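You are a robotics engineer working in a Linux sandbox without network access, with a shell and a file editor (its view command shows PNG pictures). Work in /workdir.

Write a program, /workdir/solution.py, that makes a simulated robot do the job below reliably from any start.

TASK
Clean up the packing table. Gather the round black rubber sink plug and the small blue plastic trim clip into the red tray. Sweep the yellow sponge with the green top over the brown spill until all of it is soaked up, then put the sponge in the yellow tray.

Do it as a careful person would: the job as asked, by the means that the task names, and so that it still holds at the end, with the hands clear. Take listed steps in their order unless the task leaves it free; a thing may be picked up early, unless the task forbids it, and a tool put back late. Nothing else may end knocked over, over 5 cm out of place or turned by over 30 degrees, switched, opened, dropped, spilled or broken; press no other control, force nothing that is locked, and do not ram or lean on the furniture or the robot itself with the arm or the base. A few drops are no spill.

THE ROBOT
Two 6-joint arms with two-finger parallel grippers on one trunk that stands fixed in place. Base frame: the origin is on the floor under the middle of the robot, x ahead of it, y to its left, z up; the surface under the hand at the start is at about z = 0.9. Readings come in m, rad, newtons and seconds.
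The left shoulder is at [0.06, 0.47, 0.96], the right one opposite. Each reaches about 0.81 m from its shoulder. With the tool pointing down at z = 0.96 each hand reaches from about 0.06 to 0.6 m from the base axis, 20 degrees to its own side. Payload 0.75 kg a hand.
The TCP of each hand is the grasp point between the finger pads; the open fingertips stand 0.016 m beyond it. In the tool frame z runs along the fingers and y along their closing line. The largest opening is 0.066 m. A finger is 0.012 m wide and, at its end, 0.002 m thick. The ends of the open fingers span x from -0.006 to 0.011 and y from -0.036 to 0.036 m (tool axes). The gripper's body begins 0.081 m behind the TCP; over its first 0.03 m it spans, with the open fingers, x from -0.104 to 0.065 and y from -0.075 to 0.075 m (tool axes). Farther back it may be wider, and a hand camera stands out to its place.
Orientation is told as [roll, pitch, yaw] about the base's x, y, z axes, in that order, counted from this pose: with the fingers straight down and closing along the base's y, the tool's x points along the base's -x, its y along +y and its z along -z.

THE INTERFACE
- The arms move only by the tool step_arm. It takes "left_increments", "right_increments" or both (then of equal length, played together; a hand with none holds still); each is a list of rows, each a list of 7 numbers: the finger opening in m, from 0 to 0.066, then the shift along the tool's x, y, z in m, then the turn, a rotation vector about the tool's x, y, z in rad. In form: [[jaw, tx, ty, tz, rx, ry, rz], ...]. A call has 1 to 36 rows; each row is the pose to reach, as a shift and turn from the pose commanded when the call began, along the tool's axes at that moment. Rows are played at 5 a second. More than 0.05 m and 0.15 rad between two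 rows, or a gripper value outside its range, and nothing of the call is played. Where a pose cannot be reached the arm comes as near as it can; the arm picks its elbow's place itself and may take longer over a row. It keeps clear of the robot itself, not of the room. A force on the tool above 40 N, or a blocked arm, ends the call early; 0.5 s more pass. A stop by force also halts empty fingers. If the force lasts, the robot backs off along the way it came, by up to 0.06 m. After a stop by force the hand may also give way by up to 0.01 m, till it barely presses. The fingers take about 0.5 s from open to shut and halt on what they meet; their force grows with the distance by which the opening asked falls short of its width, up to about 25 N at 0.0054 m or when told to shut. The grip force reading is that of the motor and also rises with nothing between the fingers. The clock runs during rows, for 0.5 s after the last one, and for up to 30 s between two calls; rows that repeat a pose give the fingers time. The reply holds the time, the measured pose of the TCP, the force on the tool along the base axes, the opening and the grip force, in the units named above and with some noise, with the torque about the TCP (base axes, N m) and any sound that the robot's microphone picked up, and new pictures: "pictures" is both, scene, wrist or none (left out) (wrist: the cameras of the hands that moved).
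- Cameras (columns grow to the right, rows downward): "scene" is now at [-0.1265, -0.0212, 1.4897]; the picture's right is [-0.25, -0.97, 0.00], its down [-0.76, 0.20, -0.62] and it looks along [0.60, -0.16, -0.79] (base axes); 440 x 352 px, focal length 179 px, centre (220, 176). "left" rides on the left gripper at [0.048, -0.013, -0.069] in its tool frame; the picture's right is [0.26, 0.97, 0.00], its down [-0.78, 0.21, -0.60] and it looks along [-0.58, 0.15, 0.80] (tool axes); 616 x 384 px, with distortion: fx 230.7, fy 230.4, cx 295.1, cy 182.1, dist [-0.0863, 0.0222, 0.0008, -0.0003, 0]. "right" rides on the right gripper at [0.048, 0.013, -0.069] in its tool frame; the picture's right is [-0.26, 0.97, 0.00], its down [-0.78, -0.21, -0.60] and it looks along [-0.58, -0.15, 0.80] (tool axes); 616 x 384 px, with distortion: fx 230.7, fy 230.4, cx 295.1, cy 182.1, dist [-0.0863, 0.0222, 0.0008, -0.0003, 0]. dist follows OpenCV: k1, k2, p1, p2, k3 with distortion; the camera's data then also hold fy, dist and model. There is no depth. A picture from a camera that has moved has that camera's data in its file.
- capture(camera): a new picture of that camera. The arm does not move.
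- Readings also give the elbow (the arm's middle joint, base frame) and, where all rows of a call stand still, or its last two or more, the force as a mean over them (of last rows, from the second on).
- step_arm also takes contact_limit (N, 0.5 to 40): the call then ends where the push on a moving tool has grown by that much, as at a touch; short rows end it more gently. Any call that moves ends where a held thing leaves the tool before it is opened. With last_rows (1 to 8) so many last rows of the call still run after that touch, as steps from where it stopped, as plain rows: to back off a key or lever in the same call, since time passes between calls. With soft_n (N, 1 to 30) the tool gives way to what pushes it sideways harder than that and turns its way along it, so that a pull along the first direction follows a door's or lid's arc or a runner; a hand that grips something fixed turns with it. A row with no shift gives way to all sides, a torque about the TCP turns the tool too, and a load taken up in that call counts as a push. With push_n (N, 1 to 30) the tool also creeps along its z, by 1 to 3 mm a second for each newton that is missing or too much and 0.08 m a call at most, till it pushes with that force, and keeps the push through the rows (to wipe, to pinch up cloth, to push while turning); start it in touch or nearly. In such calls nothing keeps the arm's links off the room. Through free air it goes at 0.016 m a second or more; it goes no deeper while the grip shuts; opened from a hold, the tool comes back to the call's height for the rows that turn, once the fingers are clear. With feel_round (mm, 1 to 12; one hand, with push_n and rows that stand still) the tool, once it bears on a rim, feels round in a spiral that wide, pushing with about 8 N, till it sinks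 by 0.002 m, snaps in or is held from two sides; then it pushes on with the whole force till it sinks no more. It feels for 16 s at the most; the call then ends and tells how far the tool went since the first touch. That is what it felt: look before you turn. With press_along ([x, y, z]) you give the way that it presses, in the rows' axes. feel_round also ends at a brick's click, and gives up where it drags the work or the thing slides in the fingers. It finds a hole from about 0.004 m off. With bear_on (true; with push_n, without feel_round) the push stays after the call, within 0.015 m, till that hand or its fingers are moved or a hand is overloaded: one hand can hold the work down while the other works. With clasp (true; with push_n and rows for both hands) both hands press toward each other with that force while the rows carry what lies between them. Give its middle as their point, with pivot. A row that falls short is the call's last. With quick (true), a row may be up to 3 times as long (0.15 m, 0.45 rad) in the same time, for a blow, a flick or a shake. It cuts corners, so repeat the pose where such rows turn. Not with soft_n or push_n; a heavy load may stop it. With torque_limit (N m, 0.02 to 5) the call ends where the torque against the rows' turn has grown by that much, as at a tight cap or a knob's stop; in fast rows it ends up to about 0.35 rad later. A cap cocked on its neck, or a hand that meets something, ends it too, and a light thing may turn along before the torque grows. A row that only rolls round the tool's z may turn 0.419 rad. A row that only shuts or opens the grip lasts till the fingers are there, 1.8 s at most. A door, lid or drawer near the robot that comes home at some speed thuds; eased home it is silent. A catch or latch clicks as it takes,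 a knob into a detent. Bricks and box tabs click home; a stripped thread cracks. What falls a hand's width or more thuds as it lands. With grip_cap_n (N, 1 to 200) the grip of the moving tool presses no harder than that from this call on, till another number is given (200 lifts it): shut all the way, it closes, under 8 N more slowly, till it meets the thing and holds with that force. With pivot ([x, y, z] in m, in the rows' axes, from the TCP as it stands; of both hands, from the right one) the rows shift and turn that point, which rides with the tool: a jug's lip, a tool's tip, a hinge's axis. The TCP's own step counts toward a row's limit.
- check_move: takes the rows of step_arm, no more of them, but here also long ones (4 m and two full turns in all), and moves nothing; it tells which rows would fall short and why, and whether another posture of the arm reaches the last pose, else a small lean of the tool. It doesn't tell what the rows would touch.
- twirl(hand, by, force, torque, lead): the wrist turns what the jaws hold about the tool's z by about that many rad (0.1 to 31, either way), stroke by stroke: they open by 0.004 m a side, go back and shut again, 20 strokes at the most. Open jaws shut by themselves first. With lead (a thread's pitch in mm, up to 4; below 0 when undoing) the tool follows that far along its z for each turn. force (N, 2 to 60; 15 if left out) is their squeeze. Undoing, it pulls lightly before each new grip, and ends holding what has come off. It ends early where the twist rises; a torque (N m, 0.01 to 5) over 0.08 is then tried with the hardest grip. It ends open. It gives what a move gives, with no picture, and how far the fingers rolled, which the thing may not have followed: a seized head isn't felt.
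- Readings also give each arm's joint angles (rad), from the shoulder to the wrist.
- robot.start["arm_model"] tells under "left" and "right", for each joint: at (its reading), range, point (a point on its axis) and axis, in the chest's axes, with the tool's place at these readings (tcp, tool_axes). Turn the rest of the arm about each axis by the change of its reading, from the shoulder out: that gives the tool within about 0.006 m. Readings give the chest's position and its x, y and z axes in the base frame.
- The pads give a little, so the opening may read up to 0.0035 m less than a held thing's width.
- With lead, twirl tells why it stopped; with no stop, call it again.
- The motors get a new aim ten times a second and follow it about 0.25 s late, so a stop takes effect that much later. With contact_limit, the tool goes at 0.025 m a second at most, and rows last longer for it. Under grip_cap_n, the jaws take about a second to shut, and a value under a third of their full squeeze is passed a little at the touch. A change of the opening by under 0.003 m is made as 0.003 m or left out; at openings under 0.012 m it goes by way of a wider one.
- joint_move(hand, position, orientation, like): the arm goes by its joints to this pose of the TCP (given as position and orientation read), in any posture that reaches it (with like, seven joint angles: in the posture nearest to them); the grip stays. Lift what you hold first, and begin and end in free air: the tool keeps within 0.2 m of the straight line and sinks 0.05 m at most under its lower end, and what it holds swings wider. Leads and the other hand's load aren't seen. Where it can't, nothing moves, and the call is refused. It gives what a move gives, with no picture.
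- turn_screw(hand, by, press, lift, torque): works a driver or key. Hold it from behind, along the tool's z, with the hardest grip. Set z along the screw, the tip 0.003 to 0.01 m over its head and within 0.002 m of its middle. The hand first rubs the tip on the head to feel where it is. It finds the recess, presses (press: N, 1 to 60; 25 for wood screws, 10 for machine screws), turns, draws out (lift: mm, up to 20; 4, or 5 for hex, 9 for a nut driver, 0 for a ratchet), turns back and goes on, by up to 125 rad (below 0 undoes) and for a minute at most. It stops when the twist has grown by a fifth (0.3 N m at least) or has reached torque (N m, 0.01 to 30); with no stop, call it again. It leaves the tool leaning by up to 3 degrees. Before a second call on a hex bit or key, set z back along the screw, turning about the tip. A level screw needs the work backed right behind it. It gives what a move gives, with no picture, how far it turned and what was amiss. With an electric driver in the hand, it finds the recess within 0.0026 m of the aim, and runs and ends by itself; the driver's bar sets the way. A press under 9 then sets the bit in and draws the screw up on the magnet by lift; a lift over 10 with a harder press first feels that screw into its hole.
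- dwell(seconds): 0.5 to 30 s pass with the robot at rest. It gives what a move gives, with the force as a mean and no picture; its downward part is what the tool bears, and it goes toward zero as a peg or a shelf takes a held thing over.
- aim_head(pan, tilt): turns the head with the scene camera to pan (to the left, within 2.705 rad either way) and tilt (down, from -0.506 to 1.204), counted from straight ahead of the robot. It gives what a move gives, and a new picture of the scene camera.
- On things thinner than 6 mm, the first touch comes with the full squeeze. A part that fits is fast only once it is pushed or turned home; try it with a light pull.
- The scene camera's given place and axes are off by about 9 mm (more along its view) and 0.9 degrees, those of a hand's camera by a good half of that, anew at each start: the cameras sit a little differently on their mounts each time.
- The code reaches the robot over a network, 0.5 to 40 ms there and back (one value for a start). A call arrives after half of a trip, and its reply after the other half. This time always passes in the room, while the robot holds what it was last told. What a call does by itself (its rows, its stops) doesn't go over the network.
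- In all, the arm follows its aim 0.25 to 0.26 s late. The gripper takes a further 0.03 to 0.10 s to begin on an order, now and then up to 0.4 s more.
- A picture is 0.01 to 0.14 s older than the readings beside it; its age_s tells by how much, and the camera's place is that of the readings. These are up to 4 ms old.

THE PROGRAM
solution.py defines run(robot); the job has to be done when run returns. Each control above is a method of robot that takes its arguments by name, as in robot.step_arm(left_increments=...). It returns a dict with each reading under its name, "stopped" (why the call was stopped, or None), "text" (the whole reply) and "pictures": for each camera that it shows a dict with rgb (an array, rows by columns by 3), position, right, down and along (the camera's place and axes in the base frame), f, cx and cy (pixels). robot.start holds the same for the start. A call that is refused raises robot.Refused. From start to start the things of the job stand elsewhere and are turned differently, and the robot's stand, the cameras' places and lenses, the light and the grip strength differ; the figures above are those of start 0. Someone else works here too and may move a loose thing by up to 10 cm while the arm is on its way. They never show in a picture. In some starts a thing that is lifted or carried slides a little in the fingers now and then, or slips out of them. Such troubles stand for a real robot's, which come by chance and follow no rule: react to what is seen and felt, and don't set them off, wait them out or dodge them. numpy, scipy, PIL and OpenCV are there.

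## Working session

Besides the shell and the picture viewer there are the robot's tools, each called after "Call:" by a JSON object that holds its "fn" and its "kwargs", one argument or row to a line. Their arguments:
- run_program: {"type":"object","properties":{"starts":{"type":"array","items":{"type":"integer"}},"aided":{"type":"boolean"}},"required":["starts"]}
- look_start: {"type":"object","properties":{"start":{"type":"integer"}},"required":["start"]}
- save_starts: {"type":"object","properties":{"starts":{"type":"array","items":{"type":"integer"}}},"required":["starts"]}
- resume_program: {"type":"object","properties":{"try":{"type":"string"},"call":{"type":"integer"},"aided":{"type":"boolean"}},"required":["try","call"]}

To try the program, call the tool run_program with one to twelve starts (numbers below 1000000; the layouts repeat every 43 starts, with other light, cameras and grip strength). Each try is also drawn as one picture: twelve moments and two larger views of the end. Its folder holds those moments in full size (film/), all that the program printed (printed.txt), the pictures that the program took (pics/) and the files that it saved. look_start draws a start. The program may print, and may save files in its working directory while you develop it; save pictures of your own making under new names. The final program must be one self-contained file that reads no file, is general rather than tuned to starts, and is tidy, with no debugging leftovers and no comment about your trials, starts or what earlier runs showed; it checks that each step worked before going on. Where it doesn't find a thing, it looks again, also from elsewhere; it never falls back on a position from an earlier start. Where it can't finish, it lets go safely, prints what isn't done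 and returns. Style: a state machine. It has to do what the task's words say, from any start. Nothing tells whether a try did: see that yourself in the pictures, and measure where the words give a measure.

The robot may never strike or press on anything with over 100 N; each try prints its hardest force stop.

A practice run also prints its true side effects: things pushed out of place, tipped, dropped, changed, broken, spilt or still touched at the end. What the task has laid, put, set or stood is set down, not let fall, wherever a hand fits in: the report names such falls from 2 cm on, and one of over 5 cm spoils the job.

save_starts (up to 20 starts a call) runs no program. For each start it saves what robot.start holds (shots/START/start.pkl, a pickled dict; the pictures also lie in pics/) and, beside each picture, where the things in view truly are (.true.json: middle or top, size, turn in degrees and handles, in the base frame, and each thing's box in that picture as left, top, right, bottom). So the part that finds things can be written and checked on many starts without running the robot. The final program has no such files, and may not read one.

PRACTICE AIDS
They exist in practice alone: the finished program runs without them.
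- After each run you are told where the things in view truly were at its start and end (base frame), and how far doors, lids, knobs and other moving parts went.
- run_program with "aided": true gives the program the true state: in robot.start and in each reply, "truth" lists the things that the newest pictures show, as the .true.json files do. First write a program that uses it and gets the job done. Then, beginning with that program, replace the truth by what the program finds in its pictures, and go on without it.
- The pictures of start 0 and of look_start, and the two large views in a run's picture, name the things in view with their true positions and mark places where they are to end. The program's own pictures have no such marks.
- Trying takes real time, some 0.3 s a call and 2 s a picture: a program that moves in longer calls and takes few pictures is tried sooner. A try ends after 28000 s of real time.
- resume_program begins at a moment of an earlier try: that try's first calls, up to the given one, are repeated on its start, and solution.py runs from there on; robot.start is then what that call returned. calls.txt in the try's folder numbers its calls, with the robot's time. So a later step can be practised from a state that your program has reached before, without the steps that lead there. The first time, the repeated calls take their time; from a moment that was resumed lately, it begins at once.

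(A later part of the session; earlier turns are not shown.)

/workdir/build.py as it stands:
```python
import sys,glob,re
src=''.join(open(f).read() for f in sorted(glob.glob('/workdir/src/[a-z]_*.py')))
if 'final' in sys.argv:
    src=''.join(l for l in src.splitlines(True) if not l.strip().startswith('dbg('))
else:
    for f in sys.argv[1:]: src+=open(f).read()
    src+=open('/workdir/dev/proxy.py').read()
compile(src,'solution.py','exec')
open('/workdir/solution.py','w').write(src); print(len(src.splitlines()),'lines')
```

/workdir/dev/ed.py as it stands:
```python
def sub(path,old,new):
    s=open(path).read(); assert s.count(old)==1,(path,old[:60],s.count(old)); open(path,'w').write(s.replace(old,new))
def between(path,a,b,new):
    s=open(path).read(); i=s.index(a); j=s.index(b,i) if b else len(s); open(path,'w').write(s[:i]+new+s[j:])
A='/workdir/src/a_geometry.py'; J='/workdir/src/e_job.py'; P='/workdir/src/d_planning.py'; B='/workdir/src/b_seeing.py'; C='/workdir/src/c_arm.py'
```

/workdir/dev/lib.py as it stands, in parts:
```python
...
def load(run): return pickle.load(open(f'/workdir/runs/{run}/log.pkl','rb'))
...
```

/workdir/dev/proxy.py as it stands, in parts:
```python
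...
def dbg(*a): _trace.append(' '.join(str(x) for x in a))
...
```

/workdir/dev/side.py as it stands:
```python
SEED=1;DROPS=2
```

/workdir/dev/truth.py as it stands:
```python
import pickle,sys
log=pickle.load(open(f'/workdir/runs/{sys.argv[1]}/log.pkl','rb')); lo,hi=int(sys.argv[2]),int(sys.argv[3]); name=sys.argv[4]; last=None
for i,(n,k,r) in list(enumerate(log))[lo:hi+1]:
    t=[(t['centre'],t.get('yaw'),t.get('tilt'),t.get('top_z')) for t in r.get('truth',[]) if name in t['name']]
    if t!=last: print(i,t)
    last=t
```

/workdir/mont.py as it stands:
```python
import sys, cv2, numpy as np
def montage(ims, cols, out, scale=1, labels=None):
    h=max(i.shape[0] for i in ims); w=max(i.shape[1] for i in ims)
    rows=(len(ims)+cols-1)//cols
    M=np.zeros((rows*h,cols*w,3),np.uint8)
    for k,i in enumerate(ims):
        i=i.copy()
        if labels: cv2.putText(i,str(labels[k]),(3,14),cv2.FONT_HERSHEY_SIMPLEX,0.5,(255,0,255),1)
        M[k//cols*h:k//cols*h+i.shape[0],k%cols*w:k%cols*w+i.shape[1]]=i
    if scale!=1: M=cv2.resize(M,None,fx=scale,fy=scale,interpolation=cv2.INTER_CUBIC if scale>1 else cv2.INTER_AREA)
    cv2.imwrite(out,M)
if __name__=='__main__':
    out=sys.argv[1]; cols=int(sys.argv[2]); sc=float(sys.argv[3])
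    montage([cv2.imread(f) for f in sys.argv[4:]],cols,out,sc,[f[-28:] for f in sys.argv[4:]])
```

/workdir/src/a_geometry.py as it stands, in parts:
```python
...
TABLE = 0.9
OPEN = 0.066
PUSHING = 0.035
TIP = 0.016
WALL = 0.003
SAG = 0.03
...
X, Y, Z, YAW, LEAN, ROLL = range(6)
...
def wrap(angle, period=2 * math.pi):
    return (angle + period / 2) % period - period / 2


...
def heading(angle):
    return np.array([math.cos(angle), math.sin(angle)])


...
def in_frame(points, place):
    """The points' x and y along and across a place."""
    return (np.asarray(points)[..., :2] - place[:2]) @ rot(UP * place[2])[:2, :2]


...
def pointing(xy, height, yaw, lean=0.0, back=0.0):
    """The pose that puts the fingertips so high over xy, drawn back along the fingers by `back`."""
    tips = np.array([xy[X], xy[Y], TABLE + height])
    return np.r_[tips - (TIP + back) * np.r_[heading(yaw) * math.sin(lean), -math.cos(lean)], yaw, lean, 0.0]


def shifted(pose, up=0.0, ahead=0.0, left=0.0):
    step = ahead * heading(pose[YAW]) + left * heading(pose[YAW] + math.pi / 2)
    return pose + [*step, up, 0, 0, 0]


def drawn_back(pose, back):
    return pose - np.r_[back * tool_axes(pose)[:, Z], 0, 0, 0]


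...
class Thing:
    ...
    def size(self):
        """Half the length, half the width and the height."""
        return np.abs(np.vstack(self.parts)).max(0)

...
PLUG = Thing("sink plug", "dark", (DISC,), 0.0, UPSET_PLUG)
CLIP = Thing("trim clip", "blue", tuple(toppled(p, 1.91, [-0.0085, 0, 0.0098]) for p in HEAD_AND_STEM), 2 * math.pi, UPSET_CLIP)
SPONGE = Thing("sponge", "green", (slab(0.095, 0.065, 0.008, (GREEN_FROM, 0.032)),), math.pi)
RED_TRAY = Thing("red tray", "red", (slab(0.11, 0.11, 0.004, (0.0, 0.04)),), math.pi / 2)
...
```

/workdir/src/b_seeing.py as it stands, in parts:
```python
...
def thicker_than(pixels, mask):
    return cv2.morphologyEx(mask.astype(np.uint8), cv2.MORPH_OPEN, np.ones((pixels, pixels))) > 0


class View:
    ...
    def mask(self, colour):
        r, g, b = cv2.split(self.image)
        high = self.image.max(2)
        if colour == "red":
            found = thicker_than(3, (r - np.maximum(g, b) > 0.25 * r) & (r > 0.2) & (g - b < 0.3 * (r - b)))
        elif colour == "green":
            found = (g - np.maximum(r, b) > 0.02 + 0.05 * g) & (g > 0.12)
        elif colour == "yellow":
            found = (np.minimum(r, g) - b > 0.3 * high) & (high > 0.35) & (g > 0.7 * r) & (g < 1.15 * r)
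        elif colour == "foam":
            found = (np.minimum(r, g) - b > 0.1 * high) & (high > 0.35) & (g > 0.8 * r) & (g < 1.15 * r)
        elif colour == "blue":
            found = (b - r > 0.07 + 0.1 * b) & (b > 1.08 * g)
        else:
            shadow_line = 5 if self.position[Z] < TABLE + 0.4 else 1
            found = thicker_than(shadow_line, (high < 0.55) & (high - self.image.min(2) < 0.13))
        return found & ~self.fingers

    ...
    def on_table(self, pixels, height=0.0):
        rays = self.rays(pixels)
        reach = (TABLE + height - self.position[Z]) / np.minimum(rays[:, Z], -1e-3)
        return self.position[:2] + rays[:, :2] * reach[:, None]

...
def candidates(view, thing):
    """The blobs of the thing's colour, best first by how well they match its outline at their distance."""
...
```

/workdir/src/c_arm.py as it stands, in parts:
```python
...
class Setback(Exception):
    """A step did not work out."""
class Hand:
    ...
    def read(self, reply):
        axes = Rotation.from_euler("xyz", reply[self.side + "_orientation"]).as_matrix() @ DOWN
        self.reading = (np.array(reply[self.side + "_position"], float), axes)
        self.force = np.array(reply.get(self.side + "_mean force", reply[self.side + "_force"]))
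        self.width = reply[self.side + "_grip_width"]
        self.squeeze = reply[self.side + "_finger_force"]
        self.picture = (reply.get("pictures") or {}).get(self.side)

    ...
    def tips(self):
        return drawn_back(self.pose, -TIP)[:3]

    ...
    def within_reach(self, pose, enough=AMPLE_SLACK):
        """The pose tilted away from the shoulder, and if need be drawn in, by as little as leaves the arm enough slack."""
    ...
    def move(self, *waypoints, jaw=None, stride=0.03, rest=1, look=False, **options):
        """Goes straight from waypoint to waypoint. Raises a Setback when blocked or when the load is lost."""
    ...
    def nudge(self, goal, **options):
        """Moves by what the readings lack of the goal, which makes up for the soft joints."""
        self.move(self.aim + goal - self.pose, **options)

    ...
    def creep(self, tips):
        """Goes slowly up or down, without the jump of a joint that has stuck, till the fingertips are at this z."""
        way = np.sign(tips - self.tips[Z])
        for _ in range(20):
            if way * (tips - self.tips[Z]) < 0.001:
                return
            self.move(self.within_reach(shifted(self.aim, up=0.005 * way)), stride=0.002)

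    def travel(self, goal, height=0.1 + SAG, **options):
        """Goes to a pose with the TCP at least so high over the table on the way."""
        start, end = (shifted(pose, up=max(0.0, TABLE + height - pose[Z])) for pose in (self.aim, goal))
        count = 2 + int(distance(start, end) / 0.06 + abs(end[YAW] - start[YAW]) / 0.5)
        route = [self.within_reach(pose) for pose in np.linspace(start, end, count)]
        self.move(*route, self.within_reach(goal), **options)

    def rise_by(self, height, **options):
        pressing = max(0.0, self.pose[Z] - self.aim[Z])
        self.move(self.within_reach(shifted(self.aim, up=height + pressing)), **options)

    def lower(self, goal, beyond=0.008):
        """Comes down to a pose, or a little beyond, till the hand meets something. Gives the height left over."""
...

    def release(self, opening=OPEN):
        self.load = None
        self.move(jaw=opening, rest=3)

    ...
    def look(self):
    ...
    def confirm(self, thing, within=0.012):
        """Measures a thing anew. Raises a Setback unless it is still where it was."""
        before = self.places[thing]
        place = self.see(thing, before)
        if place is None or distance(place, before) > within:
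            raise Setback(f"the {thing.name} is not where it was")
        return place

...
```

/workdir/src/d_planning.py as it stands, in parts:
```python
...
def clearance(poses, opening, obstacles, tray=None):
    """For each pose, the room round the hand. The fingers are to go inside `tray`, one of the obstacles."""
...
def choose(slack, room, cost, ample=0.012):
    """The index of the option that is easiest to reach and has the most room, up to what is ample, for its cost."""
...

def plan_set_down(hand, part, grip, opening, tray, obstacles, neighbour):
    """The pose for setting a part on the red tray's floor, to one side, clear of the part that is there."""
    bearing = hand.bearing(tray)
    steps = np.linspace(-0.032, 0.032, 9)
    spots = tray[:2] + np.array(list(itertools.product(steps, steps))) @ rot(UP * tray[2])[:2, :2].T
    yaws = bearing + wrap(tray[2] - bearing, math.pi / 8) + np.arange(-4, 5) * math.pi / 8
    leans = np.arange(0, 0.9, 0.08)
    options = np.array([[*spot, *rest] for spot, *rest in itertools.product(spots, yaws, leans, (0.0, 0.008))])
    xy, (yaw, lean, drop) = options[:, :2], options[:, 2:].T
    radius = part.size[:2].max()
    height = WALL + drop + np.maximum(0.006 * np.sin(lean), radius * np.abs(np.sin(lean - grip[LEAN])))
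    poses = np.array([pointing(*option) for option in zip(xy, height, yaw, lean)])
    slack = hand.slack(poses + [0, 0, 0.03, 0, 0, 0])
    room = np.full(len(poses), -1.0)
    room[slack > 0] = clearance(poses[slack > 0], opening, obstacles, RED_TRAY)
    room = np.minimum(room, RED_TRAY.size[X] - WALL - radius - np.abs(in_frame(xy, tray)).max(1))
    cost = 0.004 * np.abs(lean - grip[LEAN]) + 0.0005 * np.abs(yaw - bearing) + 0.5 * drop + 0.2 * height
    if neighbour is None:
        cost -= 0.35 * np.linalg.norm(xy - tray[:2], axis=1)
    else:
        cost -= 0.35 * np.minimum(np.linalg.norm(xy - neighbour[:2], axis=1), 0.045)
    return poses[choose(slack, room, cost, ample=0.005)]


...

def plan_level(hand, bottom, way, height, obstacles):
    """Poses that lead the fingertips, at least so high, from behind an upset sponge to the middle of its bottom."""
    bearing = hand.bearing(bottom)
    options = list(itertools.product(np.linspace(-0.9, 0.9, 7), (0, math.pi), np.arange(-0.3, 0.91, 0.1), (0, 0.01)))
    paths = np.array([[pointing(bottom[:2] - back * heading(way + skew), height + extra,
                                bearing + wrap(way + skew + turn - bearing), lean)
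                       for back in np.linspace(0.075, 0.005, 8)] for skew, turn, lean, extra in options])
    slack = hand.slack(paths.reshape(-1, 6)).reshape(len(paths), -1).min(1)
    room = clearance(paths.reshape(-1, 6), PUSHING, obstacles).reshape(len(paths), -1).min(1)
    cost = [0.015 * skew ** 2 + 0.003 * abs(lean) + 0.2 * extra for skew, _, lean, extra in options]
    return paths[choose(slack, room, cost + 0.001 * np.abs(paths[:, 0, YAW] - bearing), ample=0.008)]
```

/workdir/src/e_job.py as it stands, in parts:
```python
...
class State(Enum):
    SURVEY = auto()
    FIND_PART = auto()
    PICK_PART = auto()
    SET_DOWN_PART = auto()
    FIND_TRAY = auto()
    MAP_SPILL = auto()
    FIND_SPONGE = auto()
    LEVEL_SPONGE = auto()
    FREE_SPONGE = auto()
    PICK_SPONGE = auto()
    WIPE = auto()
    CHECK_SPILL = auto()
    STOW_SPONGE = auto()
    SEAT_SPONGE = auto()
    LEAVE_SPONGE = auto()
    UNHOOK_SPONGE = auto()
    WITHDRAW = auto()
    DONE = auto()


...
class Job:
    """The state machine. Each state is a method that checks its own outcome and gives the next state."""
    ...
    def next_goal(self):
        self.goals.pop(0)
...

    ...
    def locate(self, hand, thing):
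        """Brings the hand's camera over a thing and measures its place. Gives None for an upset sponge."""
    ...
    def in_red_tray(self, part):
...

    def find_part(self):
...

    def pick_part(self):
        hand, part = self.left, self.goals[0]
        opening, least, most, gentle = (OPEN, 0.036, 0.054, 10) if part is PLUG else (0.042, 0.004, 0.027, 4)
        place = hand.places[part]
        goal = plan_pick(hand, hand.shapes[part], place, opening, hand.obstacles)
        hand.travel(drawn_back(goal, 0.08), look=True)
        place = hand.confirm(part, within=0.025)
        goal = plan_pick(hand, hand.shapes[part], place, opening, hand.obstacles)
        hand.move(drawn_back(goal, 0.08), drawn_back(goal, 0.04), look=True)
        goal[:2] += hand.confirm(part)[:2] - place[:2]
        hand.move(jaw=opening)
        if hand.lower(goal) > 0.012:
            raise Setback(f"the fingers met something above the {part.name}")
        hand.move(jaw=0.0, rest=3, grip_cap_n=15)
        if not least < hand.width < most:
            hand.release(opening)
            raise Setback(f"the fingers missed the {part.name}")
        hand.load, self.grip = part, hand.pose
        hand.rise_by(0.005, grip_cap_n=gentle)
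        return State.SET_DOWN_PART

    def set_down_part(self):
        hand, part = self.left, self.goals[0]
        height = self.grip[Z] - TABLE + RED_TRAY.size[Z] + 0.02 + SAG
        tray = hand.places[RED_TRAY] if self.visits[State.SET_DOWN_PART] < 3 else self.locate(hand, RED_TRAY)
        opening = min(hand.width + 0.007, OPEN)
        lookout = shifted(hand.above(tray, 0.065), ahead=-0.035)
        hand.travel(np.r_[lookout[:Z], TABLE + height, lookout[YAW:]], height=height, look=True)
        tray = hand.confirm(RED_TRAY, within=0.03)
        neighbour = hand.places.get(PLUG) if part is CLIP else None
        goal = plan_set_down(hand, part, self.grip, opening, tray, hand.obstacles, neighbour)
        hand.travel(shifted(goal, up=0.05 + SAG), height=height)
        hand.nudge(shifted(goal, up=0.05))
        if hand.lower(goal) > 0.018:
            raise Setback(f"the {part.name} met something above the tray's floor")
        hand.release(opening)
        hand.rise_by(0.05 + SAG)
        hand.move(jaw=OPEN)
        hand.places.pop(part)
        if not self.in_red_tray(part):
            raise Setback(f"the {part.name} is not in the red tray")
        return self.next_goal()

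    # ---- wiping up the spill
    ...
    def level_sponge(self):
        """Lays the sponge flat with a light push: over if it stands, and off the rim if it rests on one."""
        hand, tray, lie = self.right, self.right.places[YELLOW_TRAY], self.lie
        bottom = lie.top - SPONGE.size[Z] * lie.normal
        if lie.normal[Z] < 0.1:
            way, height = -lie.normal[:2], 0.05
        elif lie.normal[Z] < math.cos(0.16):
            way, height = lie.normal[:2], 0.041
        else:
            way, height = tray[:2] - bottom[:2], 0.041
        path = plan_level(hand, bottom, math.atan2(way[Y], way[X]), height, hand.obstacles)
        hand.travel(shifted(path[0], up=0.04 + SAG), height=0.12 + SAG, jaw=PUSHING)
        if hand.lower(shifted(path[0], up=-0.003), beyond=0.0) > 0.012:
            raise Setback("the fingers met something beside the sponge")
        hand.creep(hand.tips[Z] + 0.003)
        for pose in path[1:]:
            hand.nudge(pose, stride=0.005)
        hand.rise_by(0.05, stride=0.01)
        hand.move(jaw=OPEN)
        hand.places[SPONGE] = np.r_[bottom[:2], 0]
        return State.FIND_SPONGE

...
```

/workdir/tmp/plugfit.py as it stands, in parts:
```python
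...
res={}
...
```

```bash
cd /workdir && python3 - <<'E'
exec(open('/workdir/dev/ed.py').read())
sub(B,"thicker_than(shadow_line, (high < 0.55)","thicker_than(shadow_line, (high < 0.45)")
E
python3 tmp/plugfit.py tmp/pf1.pkl; python3 - <<'E'
import pickle,numpy as np
a,b=[pickle.load(open(f'/workdir/tmp/pf{i}.pkl','rb')) for i in (0,1)]
ds=[]
for k in a:
    if len(k)==3: print(k[0],[float(x) for x in a[k]],[float(x) for x in b[k]]); continue
    if a[k] is None or b[k] is None: print(k,a[k],b[k])
    else:
        ds.append(np.abs(a[k]-b[k])[:2].max())
        if ds[-1]>0.001: print(k,a[k].round(4),b[k].round(4))
print(len(ds),np.mean(ds))
E
```

```text
041_start101 [0.66, 0.63] [0.43, 0.37]
041_start86 [0.67, 0.19] [0.56, 0.5]
041_start87 [0.78, 0.62] [0.76, 0.64]
041_start90 [0.78, 0.68] [0.56, 0.35]
('041_start90', 5) [0.5741 0.1823 0.2749] [0.5769 0.1807 0.3171]
('041_start90', 6) [0.5789 0.1855 0.2612] [0.5807 0.1852 0.4135]
('041_start90', 7) [0.5783 0.1876 0.5539] [0.5813 0.1875 0.4319]
041_start93 [0.78, 0.11] [0.68, 0.46]
041_start95 [0.75, 0.3] [0.57, 0.18]
('041_start95', 5) [0.6182 0.2603 0.1996] [0.6197 0.2597 0.2793]
('041_start95', 6) [0.6196 0.2601 0.2851] [0.6208 0.2602 0.3619]
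('041_start95', 7) [0.6441 0.2473 0.5197] [0.6471 0.2469 0.4847]
('041_start95', 10) [0.6993 0.2226 0.4363] [0.7016 0.2217 0.4191]
043_start20 [0.79, 0.13] [0.78, 0.51]
('043_start20', 5) [0.5761 0.0169 0.4924] [0.5773 0.0161 0.4804]
('043_start20', 6) [0.5707 0.0171 0.6391] [0.5726 0.0151 0.5741]
('043_start20', 7) [0.5666 0.0224 0.7702] [0.568  0.0202 0.6869]
043_start21 [0.82, 0.3] [0.69, 0.41]
043_start22 [0.72, 0.63] [0.65, 0.38]
('043_start22', 6) [0.6603 0.1949 0.4857] [0.6635 0.1943 0.5217]
('043_start22', 7) [0.6562 0.1942 1.0186] [0.658  0.1942 0.6378]
043_start23 [0.66, 0.6] [0.55, 0.41]
('043_start23', 5) [0.6557 0.2447 0.833 ] [0.6624 0.2431 0.2639]
('043_start23', 6) [0.6547 0.2422 0.8731] [0.6596 0.2422 0.3972]
('043_start23', 7) [0.6541 0.2416 1.4219] [0.6576 0.242  0.9101]
043_start24 [0.67, 0.53] [0.54, 0.27]
('043_start24', 5) [0.6282 0.0703 0.4433] [0.6329 0.0676 0.3436]
('043_start24', 6) [0.6306 0.0681 0.3751] [0.6337 0.0666 0.2741]
('043_start24', 7) [0.6252 0.0697 0.579 ] [0.6301 0.068  0.5197]
('043_start24', 8) [0.6227 0.0707 1.031 ] [0.6258 0.0698 0.5329]
043_start25 [0.69, 0.61] [0.58, 0.25]
046_start10 [0.65, 0.55] [0.55, 0.41]
('046_start10', 5) [0.6306 0.2397 0.409 ] [0.6324 0.2393 0.5555]
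('046_start10', 32) None None
('046_start10', 35) [0.7786 0.1781 0.7   ] [0.7798 0.1778 0.7085]
('046_start10', 37) [0.7778 0.1781 0.6915] [0.7793 0.1776 0.6798]
046_start11 [0.53, 0.49] [0.52, 0.44]
046_start17 [0.85, 0.39] [0.75, 0.48]
046_start18 [0.63, 0.6] [0.56, 0.47]
('046_start18', 5) [0.6485 0.2054 0.3146] [0.6497 0.2053 0.3667]
('046_start18', 34) [0.7559 0.1565 0.725 ] [0.7569 0.1566 0.5679]
046_start23 [0.72, 0.6] [0.5, 0.49]
('046_start23', 5) [0.6545 0.2456 0.9175] [0.6621 0.2435 0.2976]
('046_start23', 32) [0.6517 0.3074 0.7799] [0.657  0.3057 0.2467]
('046_start23', 33) [0.6501 0.3037 1.133 ] [0.6543 0.304  0.5878]
('046_start23', 34) [0.6494 0.303  0.9386] [0.6536 0.3035 0.6102]
046_start3 [0.58, 0.47] [0.61, 0.52]
('046_start3', 32) None [0.74461355 0.15808073 0.49208189]
('046_start3', 37) None [0.74637914 0.15895041 0.56238019]
('046_start3', 39) None [0.74518039 0.15863673 0.43445155]
046_start55 [0.72, 0.23] [0.6, 0.43]
('046_start55', 32) [ 0.6524 -0.0419  0.9717] [ 0.655  -0.0425  0.6557]
('046_start55', 34) [ 0.6519 -0.0408  1.0665] [ 0.6541 -0.0418  1.0735]
('046_start55', 37) [ 0.6516 -0.0408  1.132 ] [ 0.6538 -0.0417  1.1413]
046_start8 [0.8, 0.48] [0.66, 0.54]
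('046_start8', 34) None None
60 0.001679816643048893
```

```bash
cd /workdir && python3 - <<'E'
exec(open('/workdir/dev/ed.py').read())
between(B,'''        else:
            shadow_line''','''        return found & ~self.fingers''','''        elif self.position[Z] > TABLE + 0.4:
            found = (high < 0.55) & (high - self.image.min(2) < 0.13)
        else:  # From near by, shadows show and have to be told from black.
            found = thicker_than(5, (high < 0.45) & (high - self.image.min(2) < 0.13))
''')
sub(P,'''def plan_set_down(hand, part, grip, opening, tray, obstacles, neighbour):''','''def plan_set_down(hand, part, grip, ahead, opening, tray, obstacles, neighbour):''')
sub(P,'''radius * np.abs(np.sin(lean - grip[LEAN])))
    poses = np.array([pointing(*option) for option in zip(xy, height, yaw, lean)])
''','''(radius + abs(ahead)) * np.abs(np.sin(lean - grip[LEAN])))
    poses = np.array([shifted(pointing(*option), ahead=-ahead) for option in zip(xy, height, yaw, lean)])
''')
sub(P,"RED_TRAY.size[X] - WALL - radius - np.abs","RED_TRAY.size[X] - WALL - radius - 0.004 - np.abs")
sub(J,"plan_set_down(hand, part, self.grip, opening,","plan_set_down(hand, part, self.grip, self.ahead, opening,")
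sub(J,'''        goal[:2] += hand.confirm(part)[:2] - place[:2]
''','''        goal[:2] += hand.confirm(part)[:2] - place[:2]
        self.ahead = (hand.places[part] - drawn_back(goal, -TIP)[:3])[:2] @ heading(goal[YAW])
''')
E
sed -n '/def in_red_tray/,/def pick_part/p' src/e_job.py
```

```text
    def in_red_tray(self, part):
        tray = self.locate(self.left, RED_TRAY)
        blobs = [b for b in candidates(self.left.look(), part) if b.match > 0.3 and RED_TRAY.holds(tray, b.place)]
        dbg('    in tray', part.name, [(b.place, round(b.match, 2)) for b in blobs])
        if blobs:
            self.left.places[part] = blobs[0].place
        return bool(blobs)

    def find_part(self):
        if self.in_red_tray(self.goals[0]):
            return self.next_goal()
        self.locate(self.left, self.goals[0])
        return State.PICK_PART

    def pick_part(self):
```

```bash
cd /workdir && python3 - <<'E'
exec(open('/workdir/dev/ed.py').read())
between(J,'''    def in_red_tray(self, part):''','''    def pick_part(self):''','''    def find_part(self):
        """A part that shows through the red tray's opening is in it, unless it also covers the rim."""
        hand, part = self.left, self.goals[0]
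        tray, view = self.locate(hand, RED_TRAY), hand.look()
        for blob in candidates(view, part):
            outline = view.on_table(blob.contour, RED_TRAY.size[Z])
            beyond = np.abs(in_frame(outline, tray)).max(1) - RED_TRAY.size[X] + WALL
            if blob.match > 0.3 and beyond.min() < -0.003:
                dbg('    in tray', part.name, blob.place, round(blob.match, 2), 'beyond %.4f' % beyond.max())
                if beyond.max() < 0.005:
                    hand.places[part] = blob.place
                    return self.next_goal()
                hand.places[part] = np.r_[outline.mean(0), 0]
                return State.PUSH_PART_IN
        self.locate(hand, part)
        return State.PICK_PART

    def push_part_in(self):
        hand = self.left
        place = hand.places.pop(self.goals[0])
        way = (hand.places[RED_TRAY] - place)[:2]
        hand.brush(plan_brush(hand, place[:2] + 0.3 * way, way, RED_TRAY.size[Z] + 0.006, {}), jaw=0.014)
        return State.FIND_PART

''')
sub(J,'''        if not self.in_red_tray(part):
            raise Setback(f"the {part.name} is not in the red tray")
        return self.next_goal()
''','''        return State.FIND_PART
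''')
sub(J,"    PICK_PART = auto()\n    SET_DOWN_PART = auto()\n","    PICK_PART = auto()\n    SET_DOWN_PART = auto()\n    PUSH_PART_IN = auto()\n")
between(J,'''        path = plan_level(hand, bottom''','''        hand.places[SPONGE] = np.r_[bottom''','''        hand.brush(plan_brush(hand, bottom, way, height, hand.obstacles), jaw=PUSHING)
''')
sub(C,'''    def release(self, opening=OPEN):''','''    def brush(self, path, jaw):
        """Comes down at the start of a path and follows it slowly, pushing along what lies in the way."""
        self.travel(shifted(path[0], up=0.04 + SAG), height=0.12 + SAG, jaw=jaw)
        if self.lower(shifted(path[0], up=-0.003), beyond=0.0) > 0.012:
            raise Setback("the fingers met something on their way down")
        self.creep(self.tips[Z] + 0.003)
        for pose in path[1:]:
            self.nudge(pose, stride=0.005)
        self.rise_by(0.05, stride=0.01)
        self.move(jaw=OPEN)

    def release(self, opening=OPEN):''')
s=open(P).read(); i=s.index('def plan_level'); open(P,'w').write(s[:i]+'''def plan_brush(hand, spot, way, height, obstacles):
    """Poses that lead the fingertips, at least so high and roughly along a way, up to a spot."""
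    bearing, angle = hand.bearing(spot), math.atan2(way[Y], way[X])
    options = list(itertools.product(np.linspace(-0.9, 0.9, 7), (0, math.pi), np.arange(-0.3, 0.91, 0.1), (0, 0.01)))
    paths = np.array([[pointing(spot[:2] - back * heading(angle + skew), height + extra,
                                bearing + wrap(angle + skew + turn - bearing), lean)
                       for back in np.linspace(0.075, 0.005, 8)] for skew, turn, lean, extra in options])
    slack = hand.slack(paths.reshape(-1, 6)).reshape(len(paths), -1).min(1)
    room = clearance(paths.reshape(-1, 6), PUSHING, obstacles).reshape(len(paths), -1).min(1)
    cost = [0.015 * skew ** 2 + 0.003 * abs(lean) + 0.2 * extra for skew, _, lean, extra in options]
    return paths[choose(slack, room, cost + 0.001 * np.abs(paths[:, 0, YAW] - bearing), ample=0.008)]
''')
E
cat > dev/exp19.py <<'E'

_sd=plan_set_down
def run(robot):
    global plan_set_down
    job=Job(robot); job.goals=[PLUG,CLIP]
    rng=np.random.default_rng(int(robot.start['left_position'][0]*1e4)+SEED); n=Counter()
    def plan_set_down(hand,part,grip,ahead,opening,tray,obs,nb):
        n[part]+=1
        if n[part]>1: return _sd(hand,part,grip,ahead,opening,tray,obs,nb)
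        a=tray[2]+math.pi/4+rng.integers(4)*math.pi/2
        r=0.04*1.414 if part is PLUG else 0.052*1.414
        xy=tray[:2]+r*heading(a); b=hand.bearing(xy); yaw=b+wrap(a-b+math.pi/2,math.pi)
        print(part.name,'corner at %.0f'%math.degrees(wrap(a-b)))
        return hand.within_reach(pointing(xy,0.044,yaw,0.1),0.02)
    job.run()
E
python3 build.py dev/side.py dev/exp19.py
```

```text
1461 lines
```

Call:
{"fn": "run_program", "kwargs": {
  "starts": [44,45,48,50,52,59],
  "aided": true
}}

```text
start 44: the program ran to its end; ended at 180 s after 103 calls; force stops 0; side effects: none; picture: runs/047_start44/film.png
truly, at the start (base frame, m): trim clip middle [0.465, 0.32, 0.909], turned -179.0 degrees; parts tray middle [0.539, 0.078, 0.92], turned 39.0 degrees; sink plug middle [0.496, 0.253, 0.91], turned -90.0 degrees; sponge middle [0.421, -0.244, 0.916]; parts tray middle [0.622, -0.154, 0.915], turned -99.0 degrees; brake pad box middle [0.43, -0.4, 0.937], turned -86.0 degrees
truly, at the end (base frame, m): trim clip middle [0.549, 0.07, 0.913], turned 112.0 degrees; parts tray middle [0.539, 0.079, 0.92], turned 40.0 degrees; sink plug middle [0.541, 0.121, 0.927], turned -11.0 degrees; sponge middle [0.421, -0.244, 0.916]; parts tray middle [0.622, -0.154, 0.915], turned -99.0 degrees; fuel filter box middle [0.43, -0.58, 0.97], turned -98.0 degrees; brake pad box middle [0.43, -0.4, 0.937], turned -86.0 degrees; parts tray middle [0.42, -0.8, 0.93], turned -90.0 degrees
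truly, parts that move: top packing table drawer slides from 0 (shut) to 336 (open) mm: 0 at the start, 0 to 0 on the way, 0 at the end
PICK_PART: the sink plug is not where it was
sink plug corner at 120
trim clip corner at -50
The job is done.

start 45: the program ran to its end; ended at 308 s after 142 calls; force stops 0; side effects: none; picture: runs/047_start45/film.png
truly, at the start (base frame, m): trim clip middle [0.452, 0.233, 0.909], turned -128.0 degrees; parts tray middle [0.437, 0.016, 0.92], turned 168.0 degrees; sink plug middle [0.47, 0.154, 0.91], turned 16.0 degrees; sponge middle [0.356, -0.293, 0.916]; parts tray middle [0.604, -0.159, 0.915], turned -42.0 degrees; brake pad box middle [0.38, -0.45, 0.937], turned -86.0 degrees
truly, at the end (base frame, m): parts tray middle [0.437, 0.016, 0.92], turned 168.0 degrees; sink plug middle [0.415, 0.05, 0.927], turned 56.0 degrees; sponge middle [0.356, -0.293, 0.916]; parts tray middle [0.604, -0.159, 0.915], turned -42.0 degrees; brake pad box middle [0.38, -0.45, 0.937], turned -86.0 degrees; fuel filter box middle [0.38, -0.63, 0.97], turned -98.0 degrees
sink plug corner at 175
trim clip corner at 174
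FIND_PART: the trim clip is nowhere to be seen
FIND_PART: the trim clip is nowhere to be seen
FIND_PART: the trim clip is nowhere to be seen
FIND_PART: the trim clip is nowhere to be seen
FIND_PART: the trim clip is nowhere to be seen
FIND_PART: the trim clip is nowhere to be seen
FIND_PART: the trim clip is nowhere to be seen
FIND_PART: the trim clip is nowhere to be seen
Not done: putting away the trim clip

start 48: the program ran to its end; ended at 333 s after 150 calls; force stops 0; side effects: scrap tray was pushed out of place; picture: runs/047_start48/film.png
truly, at the start (base frame, m): trim clip middle [0.381, 0.169, 0.909], turned -91.0 degrees; parts tray middle [0.427, 0.074, 0.92], turned -103.0 degrees; sink plug middle [0.463, 0.301, 0.91], turned -143.0 degrees; sponge middle [0.302, -0.181, 0.916]; parts tray middle [0.505, -0.204, 0.915], turned -43.0 degrees; brake pad box middle [0.38, -0.4, 0.937], turned -86.0 degrees
truly, at the end (base frame, m): parts tray middle [0.39, 0.139, 0.92], turned -102.0 degrees; sink plug middle [0.413, 0.105, 0.927], turned -107.0 degrees; sponge middle [0.302, -0.181, 0.916]; parts tray middle [0.505, -0.204, 0.915], turned -43.0 degrees; fuel filter box middle [0.38, -0.58, 0.97], turned -98.0 degrees; brake pad box middle [0.38, -0.4, 0.937], turned -86.0 degrees; parts tray middle [0.37, -0.8, 0.93], turned -90.0 degrees
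truly, parts that move: top packing table drawer slides from 0 (shut) to 336 (open) mm: 0 at the start, 0 to 0 on the way, 0 at the end
sink plug corner at -10
FIND_PART: the trim clip is nowhere to be seen
FIND_PART: the trim clip is nowhere to be seen
FIND_PART: the trim clip is nowhere to be seen
FIND_PART: the trim clip is nowhere to be seen
FIND_PART: the trim clip is nowhere to be seen
FIND_PART: the trim clip is nowhere to be seen
FIND_PART: the trim clip is nowhere to be seen
FIND_PART: the trim clip is nowhere to be seen
FIND_PART: the trim clip is nowhere to be seen
FIND_PART: the trim clip is nowhere to be seen
Not done: putting away the trim clip

start 50: the program ran to its end; ended at 268 s after 143 calls; force stops 0; side effects: none; picture: runs/047_start50/film.png
truly, at the start (base frame, m): trim clip middle [0.378, 0.203, 0.909], turned 28.0 degrees; parts tray middle [0.472, 0.055, 0.92], turned 0.0 degrees; sink plug middle [0.526, 0.167, 0.91], turned -20.0 degrees; sponge middle [0.349, -0.264, 0.916]; parts tray middle [0.597, -0.155, 0.915], turned 10.0 degrees; brake pad box middle [0.38, -0.45, 0.937], turned -86.0 degrees
truly, at the end (base frame, m): trim clip middle [0.497, 0.043, 0.912], turned -70.0 degrees; parts tray middle [0.465, 0.064, 0.92], turned 4.0 degrees; sink plug middle [0.591, 0.009, 0.911], turned 155.0 degrees; sponge middle [0.349, -0.264, 0.916]; parts tray middle [0.597, -0.155, 0.915], turned 10.0 degrees; brake pad box middle [0.38, -0.45, 0.937], turned -86.0 degrees; fuel filter box middle [0.38, -0.63, 0.97], turned -98.0 degrees
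truly, parts that move: top packing table drawer slides from 0 (shut) to 336 (open) mm: 0 at the start, 0 to 0 on the way, 0 at the end
sink plug corner at 4
PICK_PART: the sink plug is not where it was
PICK_PART: the fingers missed the sink plug
PICK_PART: the sink plug is not where it was
PICK_PART: the sink plug is not where it was
PICK_PART: the sink plug is not where it was
PICK_PART: the sink plug is not where it was
PICK_PART: the sink plug is not where it was
PICK_PART: the sink plug is not where it was
PICK_PART: the sink plug is not where it was
trim clip corner at -75
Not done: putting away the sink plug

start 52: the program ran to its end; ended at 432 s after 221 calls; force stops 0; side effects: blue clip on the floor; picture: runs/047_start52/film.png
truly, at the start (base frame, m): trim clip middle [0.403, 0.127, 0.909], turned -127.0 degrees; parts tray middle [0.508, 0.049, 0.92], turned -53.0 degrees; sink plug middle [0.615, 0.261, 0.91], turned -48.0 degrees; sponge middle [0.496, -0.244, 0.916]; parts tray middle [0.637, -0.189, 0.915], turned 48.0 degrees; brake pad box middle [0.48, -0.45, 0.937], turned -86.0 degrees
truly, at the end (base frame, m): parts tray middle [0.5, 0.098, 0.92], turned -57.0 degrees; sink plug middle [0.486, 0.056, 0.927], turned -54.0 degrees; sponge middle [0.496, -0.244, 0.916]; parts tray middle [0.637, -0.189, 0.915], turned 48.0 degrees; brake pad box middle [0.48, -0.45, 0.937], turned -86.0 degrees; fuel filter box middle [0.48, -0.63, 0.97], turned -98.0 degrees
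truly, parts that move: top packing table drawer slides from 0 (shut) to 336 (open) mm: 0 at the start, 0 to 0 on the way, 0 at the end
PICK_PART: the sink plug is not where it was
sink plug corner at -53
trim clip corner at -58
SET_DOWN_PART: the trim clip slipped out of the fingers
SET_DOWN_PART: the trim clip slipped out of the fingers
SET_DOWN_PART: the trim clip slipped out of the fingers
SET_DOWN_PART: the trim clip slipped out of the fingers
FIND_PART: the trim clip is nowhere to be seen
FIND_PART: the trim clip is nowhere to be seen
FIND_PART: the trim clip is nowhere to be seen
FIND_PART: the trim clip is nowhere to be seen
FIND_PART: the trim clip is nowhere to be seen
FIND_PART: the trim clip is nowhere to be seen
Not done: putting away the trim clip

start 59: the program ran to its end; ended at 189 s after 115 calls; force stops 0; side effects: none; picture: runs/047_start59/film.png
truly, at the start (base frame, m): parts tray middle [0.378, 0.027, 0.92], turned 19.0 degrees; sink plug middle [0.563, 0.264, 0.91], turned -112.0 degrees; sponge middle [0.345, -0.261, 0.916]; parts tray middle [0.617, -0.16, 0.915], turned 160.0 degrees; brake pad box middle [0.38, -0.45, 0.937], turned -86.0 degrees
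truly, at the end (base frame, m): trim clip middle [0.35, 0.071, 0.912], turned 27.0 degrees; parts tray middle [0.391, 0.062, 0.92], turned 18.0 degrees; sink plug middle [0.371, 0.025, 0.927], turned -91.0 degrees; sponge middle [0.345, -0.261, 0.916]; parts tray middle [0.617, -0.16, 0.915], turned 160.0 degrees; brake pad box middle [0.38, -0.45, 0.937], turned -86.0 degrees; fuel filter box middle [0.38, -0.63, 0.97], turned -98.0 degrees
truly, parts that move: top packing table drawer slides from 0 (shut) to 336 (open) mm: 0 at the start, 0 to 0 on the way, 0 at the end
PICK_PART: the sink plug is not where it was
sink plug corner at -55
trim clip corner at -150
The job is done.
```

```bash
cd /workdir && for s in 44 45 48 50 52 59; do echo == $s; grep -E "^STATE|SETBACK|in tray" runs/047_start$s/trace.txt | sed 's/STATE //; s/    in tray//; s/SETBACK/!/' | head -34 | tr '\n' '|' | cut -c1-1300; echo; done; cat > tmp/intray.py <<'E'
import sys,re,glob,pickle,cv2,numpy as np; sys.path.insert(0,'/workdir')
from mont import montage
ims=[];lab=[]
for d in sorted(glob.glob(f'/workdir/runs/{sys.argv[1]}_start*')):
    log=pickle.load(open(d+'/log.pkl','rb')); t=open(d+'/trace.txt').read().splitlines(); k=0;st=False;seen=False
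    for l in t:
        m=re.match(r'  #(\d+) ',l)
        if m: last=int(m[1])
        if l.startswith('STATE SET_DOWN'): seen=True
        if l.startswith('STATE'): st=l.startswith('STATE FIND_PART')
        if st and seen and l.startswith('    see red') and k<6:
            st=False;k+=1
            p=list(log[last][2]['pictures'].values())[0]; ims.append(np.ascontiguousarray(p['rgb'][:220,170:410,::-1])); lab.append(d.split('start')[-1]+' #%d'%last)
    while k<6: ims.append(np.zeros((220,240,3),np.uint8)); lab.append(''); k+=1
montage(ims,6,'/workdir/tmp/a.png',0.9,lab)
E
python3 tmp/intray.py 047
```

```text
== 44
SURVEY|FIND_PART|PICK_PART|! the sink plug is not where it was|FIND_PART|PICK_PART|SET_DOWN_PART|FIND_PART| sink plug [0.5616 0.1207 0.    ] 0.48 beyond 0.0010|FIND_PART|PICK_PART|SET_DOWN_PART|FIND_PART|PICK_PART|SET_DOWN_PART|FIND_PART| trim clip [0.5578 0.057  1.9199] 0.68 beyond -0.0345|WITHDRAW|

== 45
SURVEY|FIND_PART|PICK_PART|SET_DOWN_PART|FIND_PART| sink plug [0.4201 0.0555 0.    ] 0.51 beyond 0.0016|FIND_PART|PICK_PART|SET_DOWN_PART|FIND_PART| trim clip [0.4111 0.0649 5.7596] 0.69 beyond 0.0106|PUSH_PART_IN|FIND_PART|! the trim clip is nowhere to be seen|FIND_PART|! the trim clip is nowhere to be seen|FIND_PART|! the trim clip is nowhere to be seen|FIND_PART|! the trim clip is nowhere to be seen|FIND_PART|! the trim clip is nowhere to be seen|FIND_PART|! the trim clip is nowhere to be seen|FIND_PART|! the trim clip is nowhere to be seen|FIND_PART|! the trim clip is nowhere to be seen|FIND_PART|WITHDRAW|

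== 48
SURVEY|FIND_PART|PICK_PART|SET_DOWN_PART|FIND_PART| sink plug [ 0.4906 -0.0077  0.    ] 0.73 beyond 0.0258|PUSH_PART_IN|FIND_PART| sink plug [0.4561 0.0474 0.    ] 0.75 beyond 0.0142|PUSH_PART_IN|FIND_PART| sink plug [0.4283 0.0946 0.    ] 0.91 beyond -0.0013|FIND_PART|! the trim clip is nowhere to be seen|FIND_PART|! the trim clip is nowhere to be seen|FIND_PART|! the trim clip is nowhere to be seen|FIND_PART|! the trim clip is nowhere to be seen|FIND_PART|! the trim clip is nowhere to be seen|FIND_PART|! the trim clip is nowhere to be seen|FIND_PART|! the trim clip is nowhere to be seen|FIND_PART|! the trim clip is nowhere to be seen|FIND_PART|! the trim clip is nowhere to be seen|FIND_PART|! the trim clip is nowhere to be seen|FIND_PART|WITHDRAW|

== 50
SURVEY|FIND_PART|PICK_PART|SET_DOWN_PART|FIND_PART|PICK_PART|! the sink plug is not where it was|FIND_PART|PICK_PART|! the fingers missed the sink plug|FIND_PART|PICK_PART|! the sink plug is not where it was|FIND_PART|PICK_PART|! the sink plug is not where it was|FIND_PART|PICK_PART|! the sink plug is not where it was|FIND_PART|PICK_PART|! the sink plug is not where it was|FIND_PART|PICK_PART|! the sink plug is not where it was|FIND_PART|PICK_PART|! the sink plug is not where it was|FIND_PART|PICK_PART|! the sink plug is not where it was|FIND_PART|FIND_PART|PICK_PART|

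== 52
SURVEY|FIND_PART|PICK_PART|! the sink plug is not where it was|FIND_PART|PICK_PART|SET_DOWN_PART|FIND_PART| sink plug [ 0.5232 -0.0559  0.    ] 0.78 beyond 0.0270|PUSH_PART_IN|FIND_PART| sink plug [ 0.4924 -0.0137  0.    ] 0.65 beyond 0.0173|PUSH_PART_IN|FIND_PART| sink plug [0.4929 0.036  0.    ] 0.59 beyond 0.0006|FIND_PART|PICK_PART|SET_DOWN_PART|! the trim clip slipped out of the fingers|FIND_PART|PICK_PART|SET_DOWN_PART|! the trim clip slipped out of the fingers|FIND_PART|PICK_PART|SET_DOWN_PART|! the trim clip slipped out of the fingers|FIND_PART|PICK_PART|SET_DOWN_PART|! the trim clip slipped out of the fingers|FIND_PART|! the trim clip is nowhere to be seen|FIND_PART|

== 59
SURVEY|FIND_PART|PICK_PART|! the sink plug is not where it was|FIND_PART|PICK_PART|SET_DOWN_PART|FIND_PART| sink plug [ 0.3646 -0.0617  0.    ] 0.72 beyond 0.0244|PUSH_PART_IN|FIND_PART| sink plug [0.3687 0.0043 0.    ] 0.77 beyond -0.0007|FIND_PART|PICK_PART|SET_DOWN_PART|FIND_PART| trim clip [0.326  0.0788 0.8727] 0.7 beyond 0.0101|PUSH_PART_IN|FIND_PART| trim clip [0.347  0.0692 1.0472] 0.62 beyond -0.0062|WITHDRAW|
```

View /workdir/tmp/a.png

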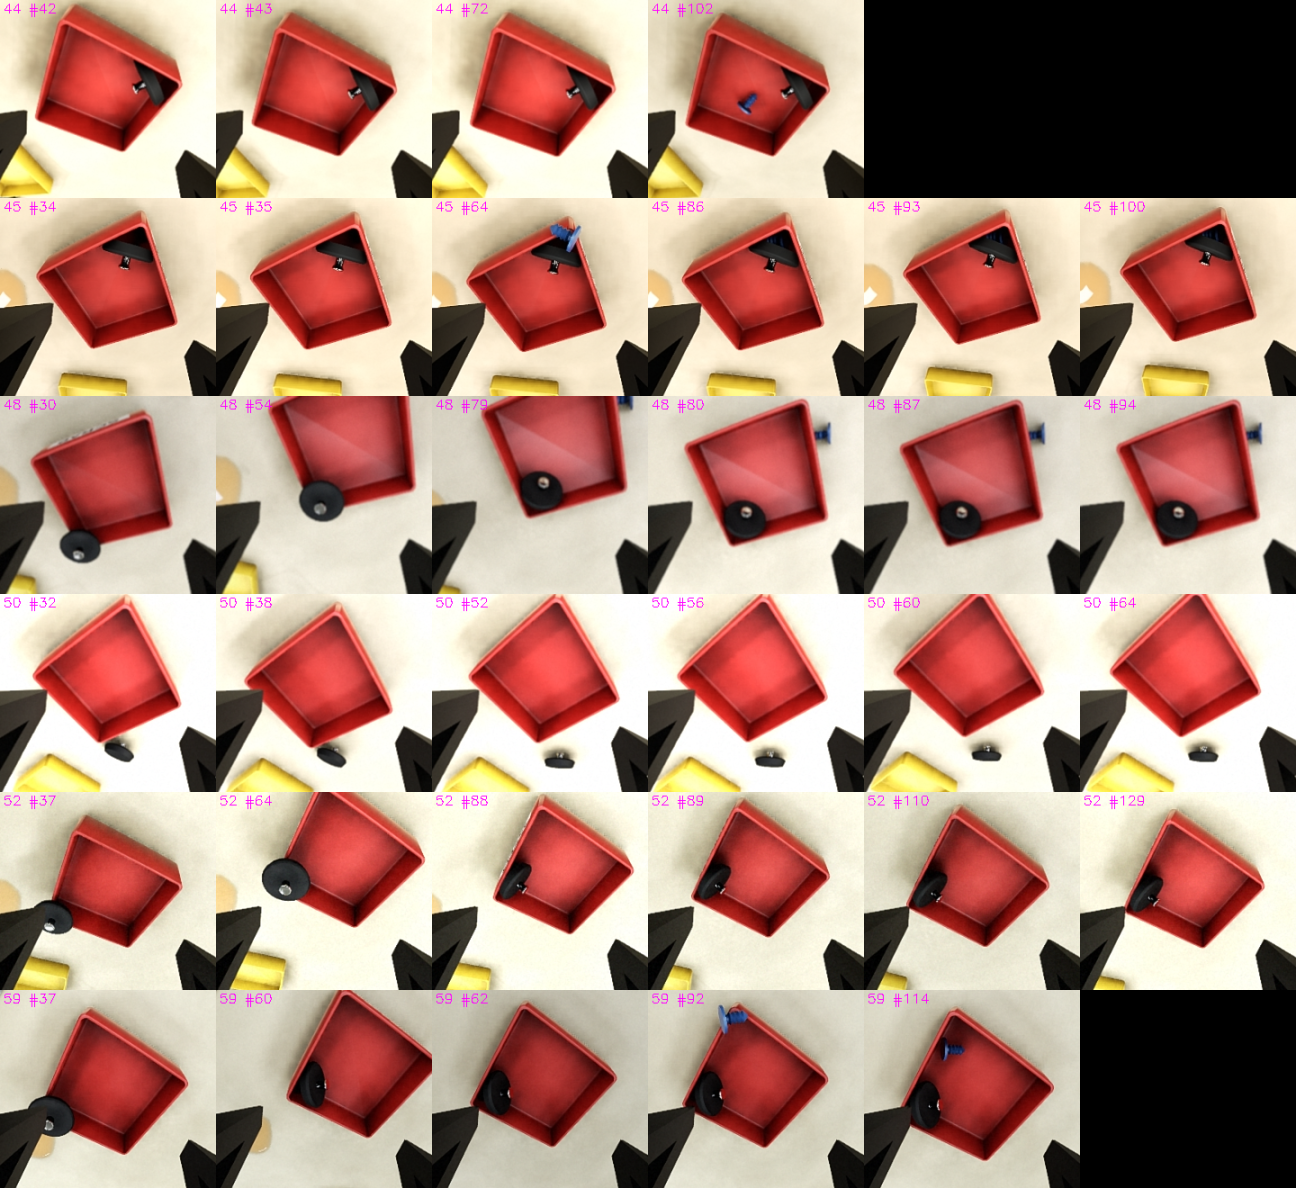

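```bash
cd /workdir && awk '/PUSH_PART_IN/{n++} n>=2' runs/047_start52/trace.txt | awk '/STATE PICK_PART/{f=1} f' | grep -v "^    fit\|calibrate" | sed 's/ pic *//; s/F=\[[^]]*\]//' | cut -c1-150 | awk '/STATE FIND_PART/{k++} k<4' | grep -E "STATE|see trim|choose|grip_cap|stopped|SETBACK|lowered"; python3 dev/truth.py 047_start52 85 175 "trim clip" | head -30
```

```text
STATE PICK_PART
    choose: slack 0.0350 room 0.0129 cost 0.0101
    see trim clip  [0.4099 0.1238 4.0384] twist [-1.2 -0.2 -0. ] rise 0.0074
    choose: slack 0.0350 room 0.0150 cost 0.0101
    see trim clip  [ 0.4106  0.1263 10.3235] twist [ 0.4 -1.6 -0.1] rise 0.0070
    lowered, off [ 0.0007  0.      0.0077  0.0034 -0.0032 -0.0032]
  #101 l t=168.6 n=3 p=[0.416, 0.1324, 0.916] o=[-0.01, 0.021, -0.658]  w=0.023 ff=13.2{'grip_cap_n': 15}  
  #102 l t=169.6 n=2 p=[0.4101, 0.1311, 0.9175] o=[-0.021, 0.04, -0.669]  w=0.0232 ff=4.8{'grip_cap_n': 4}  
STATE SET_DOWN_PART
  #106 l t=177.4 n=3 p=[0.4836, 0.0188, 0.9739] o=[-0.132, -0.344, -0.265]  w=0.0015 ff=0.0stopped in row 3 (left hand): the held thing left the tool;
SETBACK the trim clip slipped out of the fingers
STATE FIND_PART
    see trim clip  [ 0.4995 -0.0857  2.9509] twist [-3.1  1.5 -0. ] rise 0.0033
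    see trim clip  [ 0.5001 -0.0805  9.2215] twist [-3.   1.6 -0. ] rise 0.0021
STATE PICK_PART
    choose: slack 0.0350 room 0.0120 cost 0.0121
    see trim clip  [ 0.4998 -0.0761  9.1971] twist [-3.   1.5 -0. ] rise -0.0010
    choose: slack 0.0350 room 0.0099 cost 0.0119
    see trim clip  [ 0.5004 -0.0746  9.1913] twist [-3.1  0.8 -0. ] rise -0.0023
    lowered, off [ 0.0025 -0.0024  0.002   0.0149  0.0202 -0.0108]
  #123 l t=206.5 n=3 p=[0.4915, -0.0776, 0.9189] o=[0.07, -0.911, -0.489]  w=0.013 ff=12.0{'grip_cap_n': 15}  
  #124 l t=207.4 n=2 p=[0.4911, -0.0754, 0.9191] o=[0.089, -0.89, -0.506]  w=0.0127 ff=3.5{'grip_cap_n': 4}  
STATE SET_DOWN_PART
  #125 l t=209.1 n=14 p=[0.4929, -0.0694, 0.9889] o=[0.093, -0.885, -0.522]  w=0.0 ff=3.8stopped in row 4 (left hand): the held thing left the tool; t
SETBACK the trim clip slipped out of the fingers
STATE FIND_PART
    see trim clip  [ 0.489  -0.0805  3.712 ] twist [-2.8 -0.3 -0.1] rise 0.0041
STATE PICK_PART
    choose: slack 0.0350 room 0.0116 cost 0.0234
    see trim clip  [ 0.4854 -0.074  10.0082] twist [-2.5  0.1 -0.1] rise -0.0017
    choose: slack 0.0345 room 0.0116 cost 0.0226
    see trim clip  [ 0.4845 -0.0722 10.    ] twist [-2.5  0.2 -0.1] rise -0.0016
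    lowered, off [ 0.0015 -0.0035  0.0019  0.0009  0.0163 -0.007 ]
  #142 l t=236.8 n=3 p=[0.4819, -0.0705, 0.9193] o=[0.049, -0.744, -0.62]  w=0.0177 ff=12.2{'grip_cap_n': 15}  
  #143 l t=237.7 n=2 p=[0.4814, -0.0697, 0.9195] o=[0.049, -0.738, -0.618]  w=0.018 ff=4.2{'grip_cap_n': 4}  
STATE SET_DOWN_PART
  #144 l t=239.7 n=14 p=[0.4801, -0.07, 0.9834] o=[0.042, -0.803, -0.644]  w=0.0 ff=15.4stopped in row 4 (left hand): the held thing left the tool; th
SETBACK the trim clip slipped out of the fingers
STATE FIND_PART
    see trim clip  [ 0.4786 -0.081   9.9378] twist [-3.8  1.3 -0. ] rise 0.0035
STATE PICK_PART
    choose: slack 0.0350 room 0.0128 cost 0.0226
    see trim clip  [ 0.4796 -0.0753  9.8545] twist [-3.5  1.1 -0. ] rise -0.0000
    choose: slack 0.0350 room 0.0051 cost 0.0222
    see trim clip  [ 0.4772 -0.072   9.8635] twist [-3.2  0.7 -0.1] rise -0.0011
    lowered, off [ 0.0007 -0.0004  0.0022  0.0004  0.0094 -0.0031]
  #165 l t=283.2 n=3 p=[0.4707, -0.0688, 0.921] o=[0.058, -0.703, -0.778]  w=0.0163 ff=13.6{'grip_cap_n': 15}  
  #166 l t=284.1 n=2 p=[0.4687, -0.065, 0.9219] o=[0.068, -0.67, -0.787]  w=0.0165 ff=5.0{'grip_cap_n': 4}  
STATE SET_DOWN_PART
  #167 l t=286.7 n=14 p=[0.4646, -0.0074, 1.0296] o=[0.056, -0.581, -0.768]  w=0.0 ff=1.3stopped in row 7 (left hand): the held thing left the tool; t
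SETBACK the trim clip slipped out of the fingers
85 [([0.403, 0.127, 0.909], -127.0, 0, None)]
101 [([0.409, 0.136, 0.909], -126.0, 0, None)]
102 [([0.404, 0.135, 0.911], -127.0, 1, None)]
103 [([0.454, 0.124, 0.985], -129.0, 10, None)]
104 [([0.48, 0.023, 1.032], -110.0, 32, None)]
105 [([0.479, 0.022, 1.0], -105.0, 21, None)]
106 [([0.498, -0.068, 0.904], 168.0, 144, None)]
123 [([0.483, -0.073, 0.904], -153.0, 144, None)]
124 [([0.482, -0.07, 0.904], -151.0, 144, None)]
125 [([0.482, -0.066, 0.904], -147.0, 144, None)]
142 [([0.481, -0.067, 0.904], -149.0, 144, None)]
143 [([0.48, -0.066, 0.904], -148.0, 144, None)]
144 [([0.475, -0.064, 0.904], -155.0, 144, None)]
165 [([0.47, -0.065, 0.904], -154.0, 144, None)]
166 [([0.467, -0.061, 0.905], -155.0, 144, None)]
167 [([0.394, -0.247, 0.012], -100.0, 11, None)]
168 [([0.4, -0.251, 0.009], -98.0, 0, None)]
```

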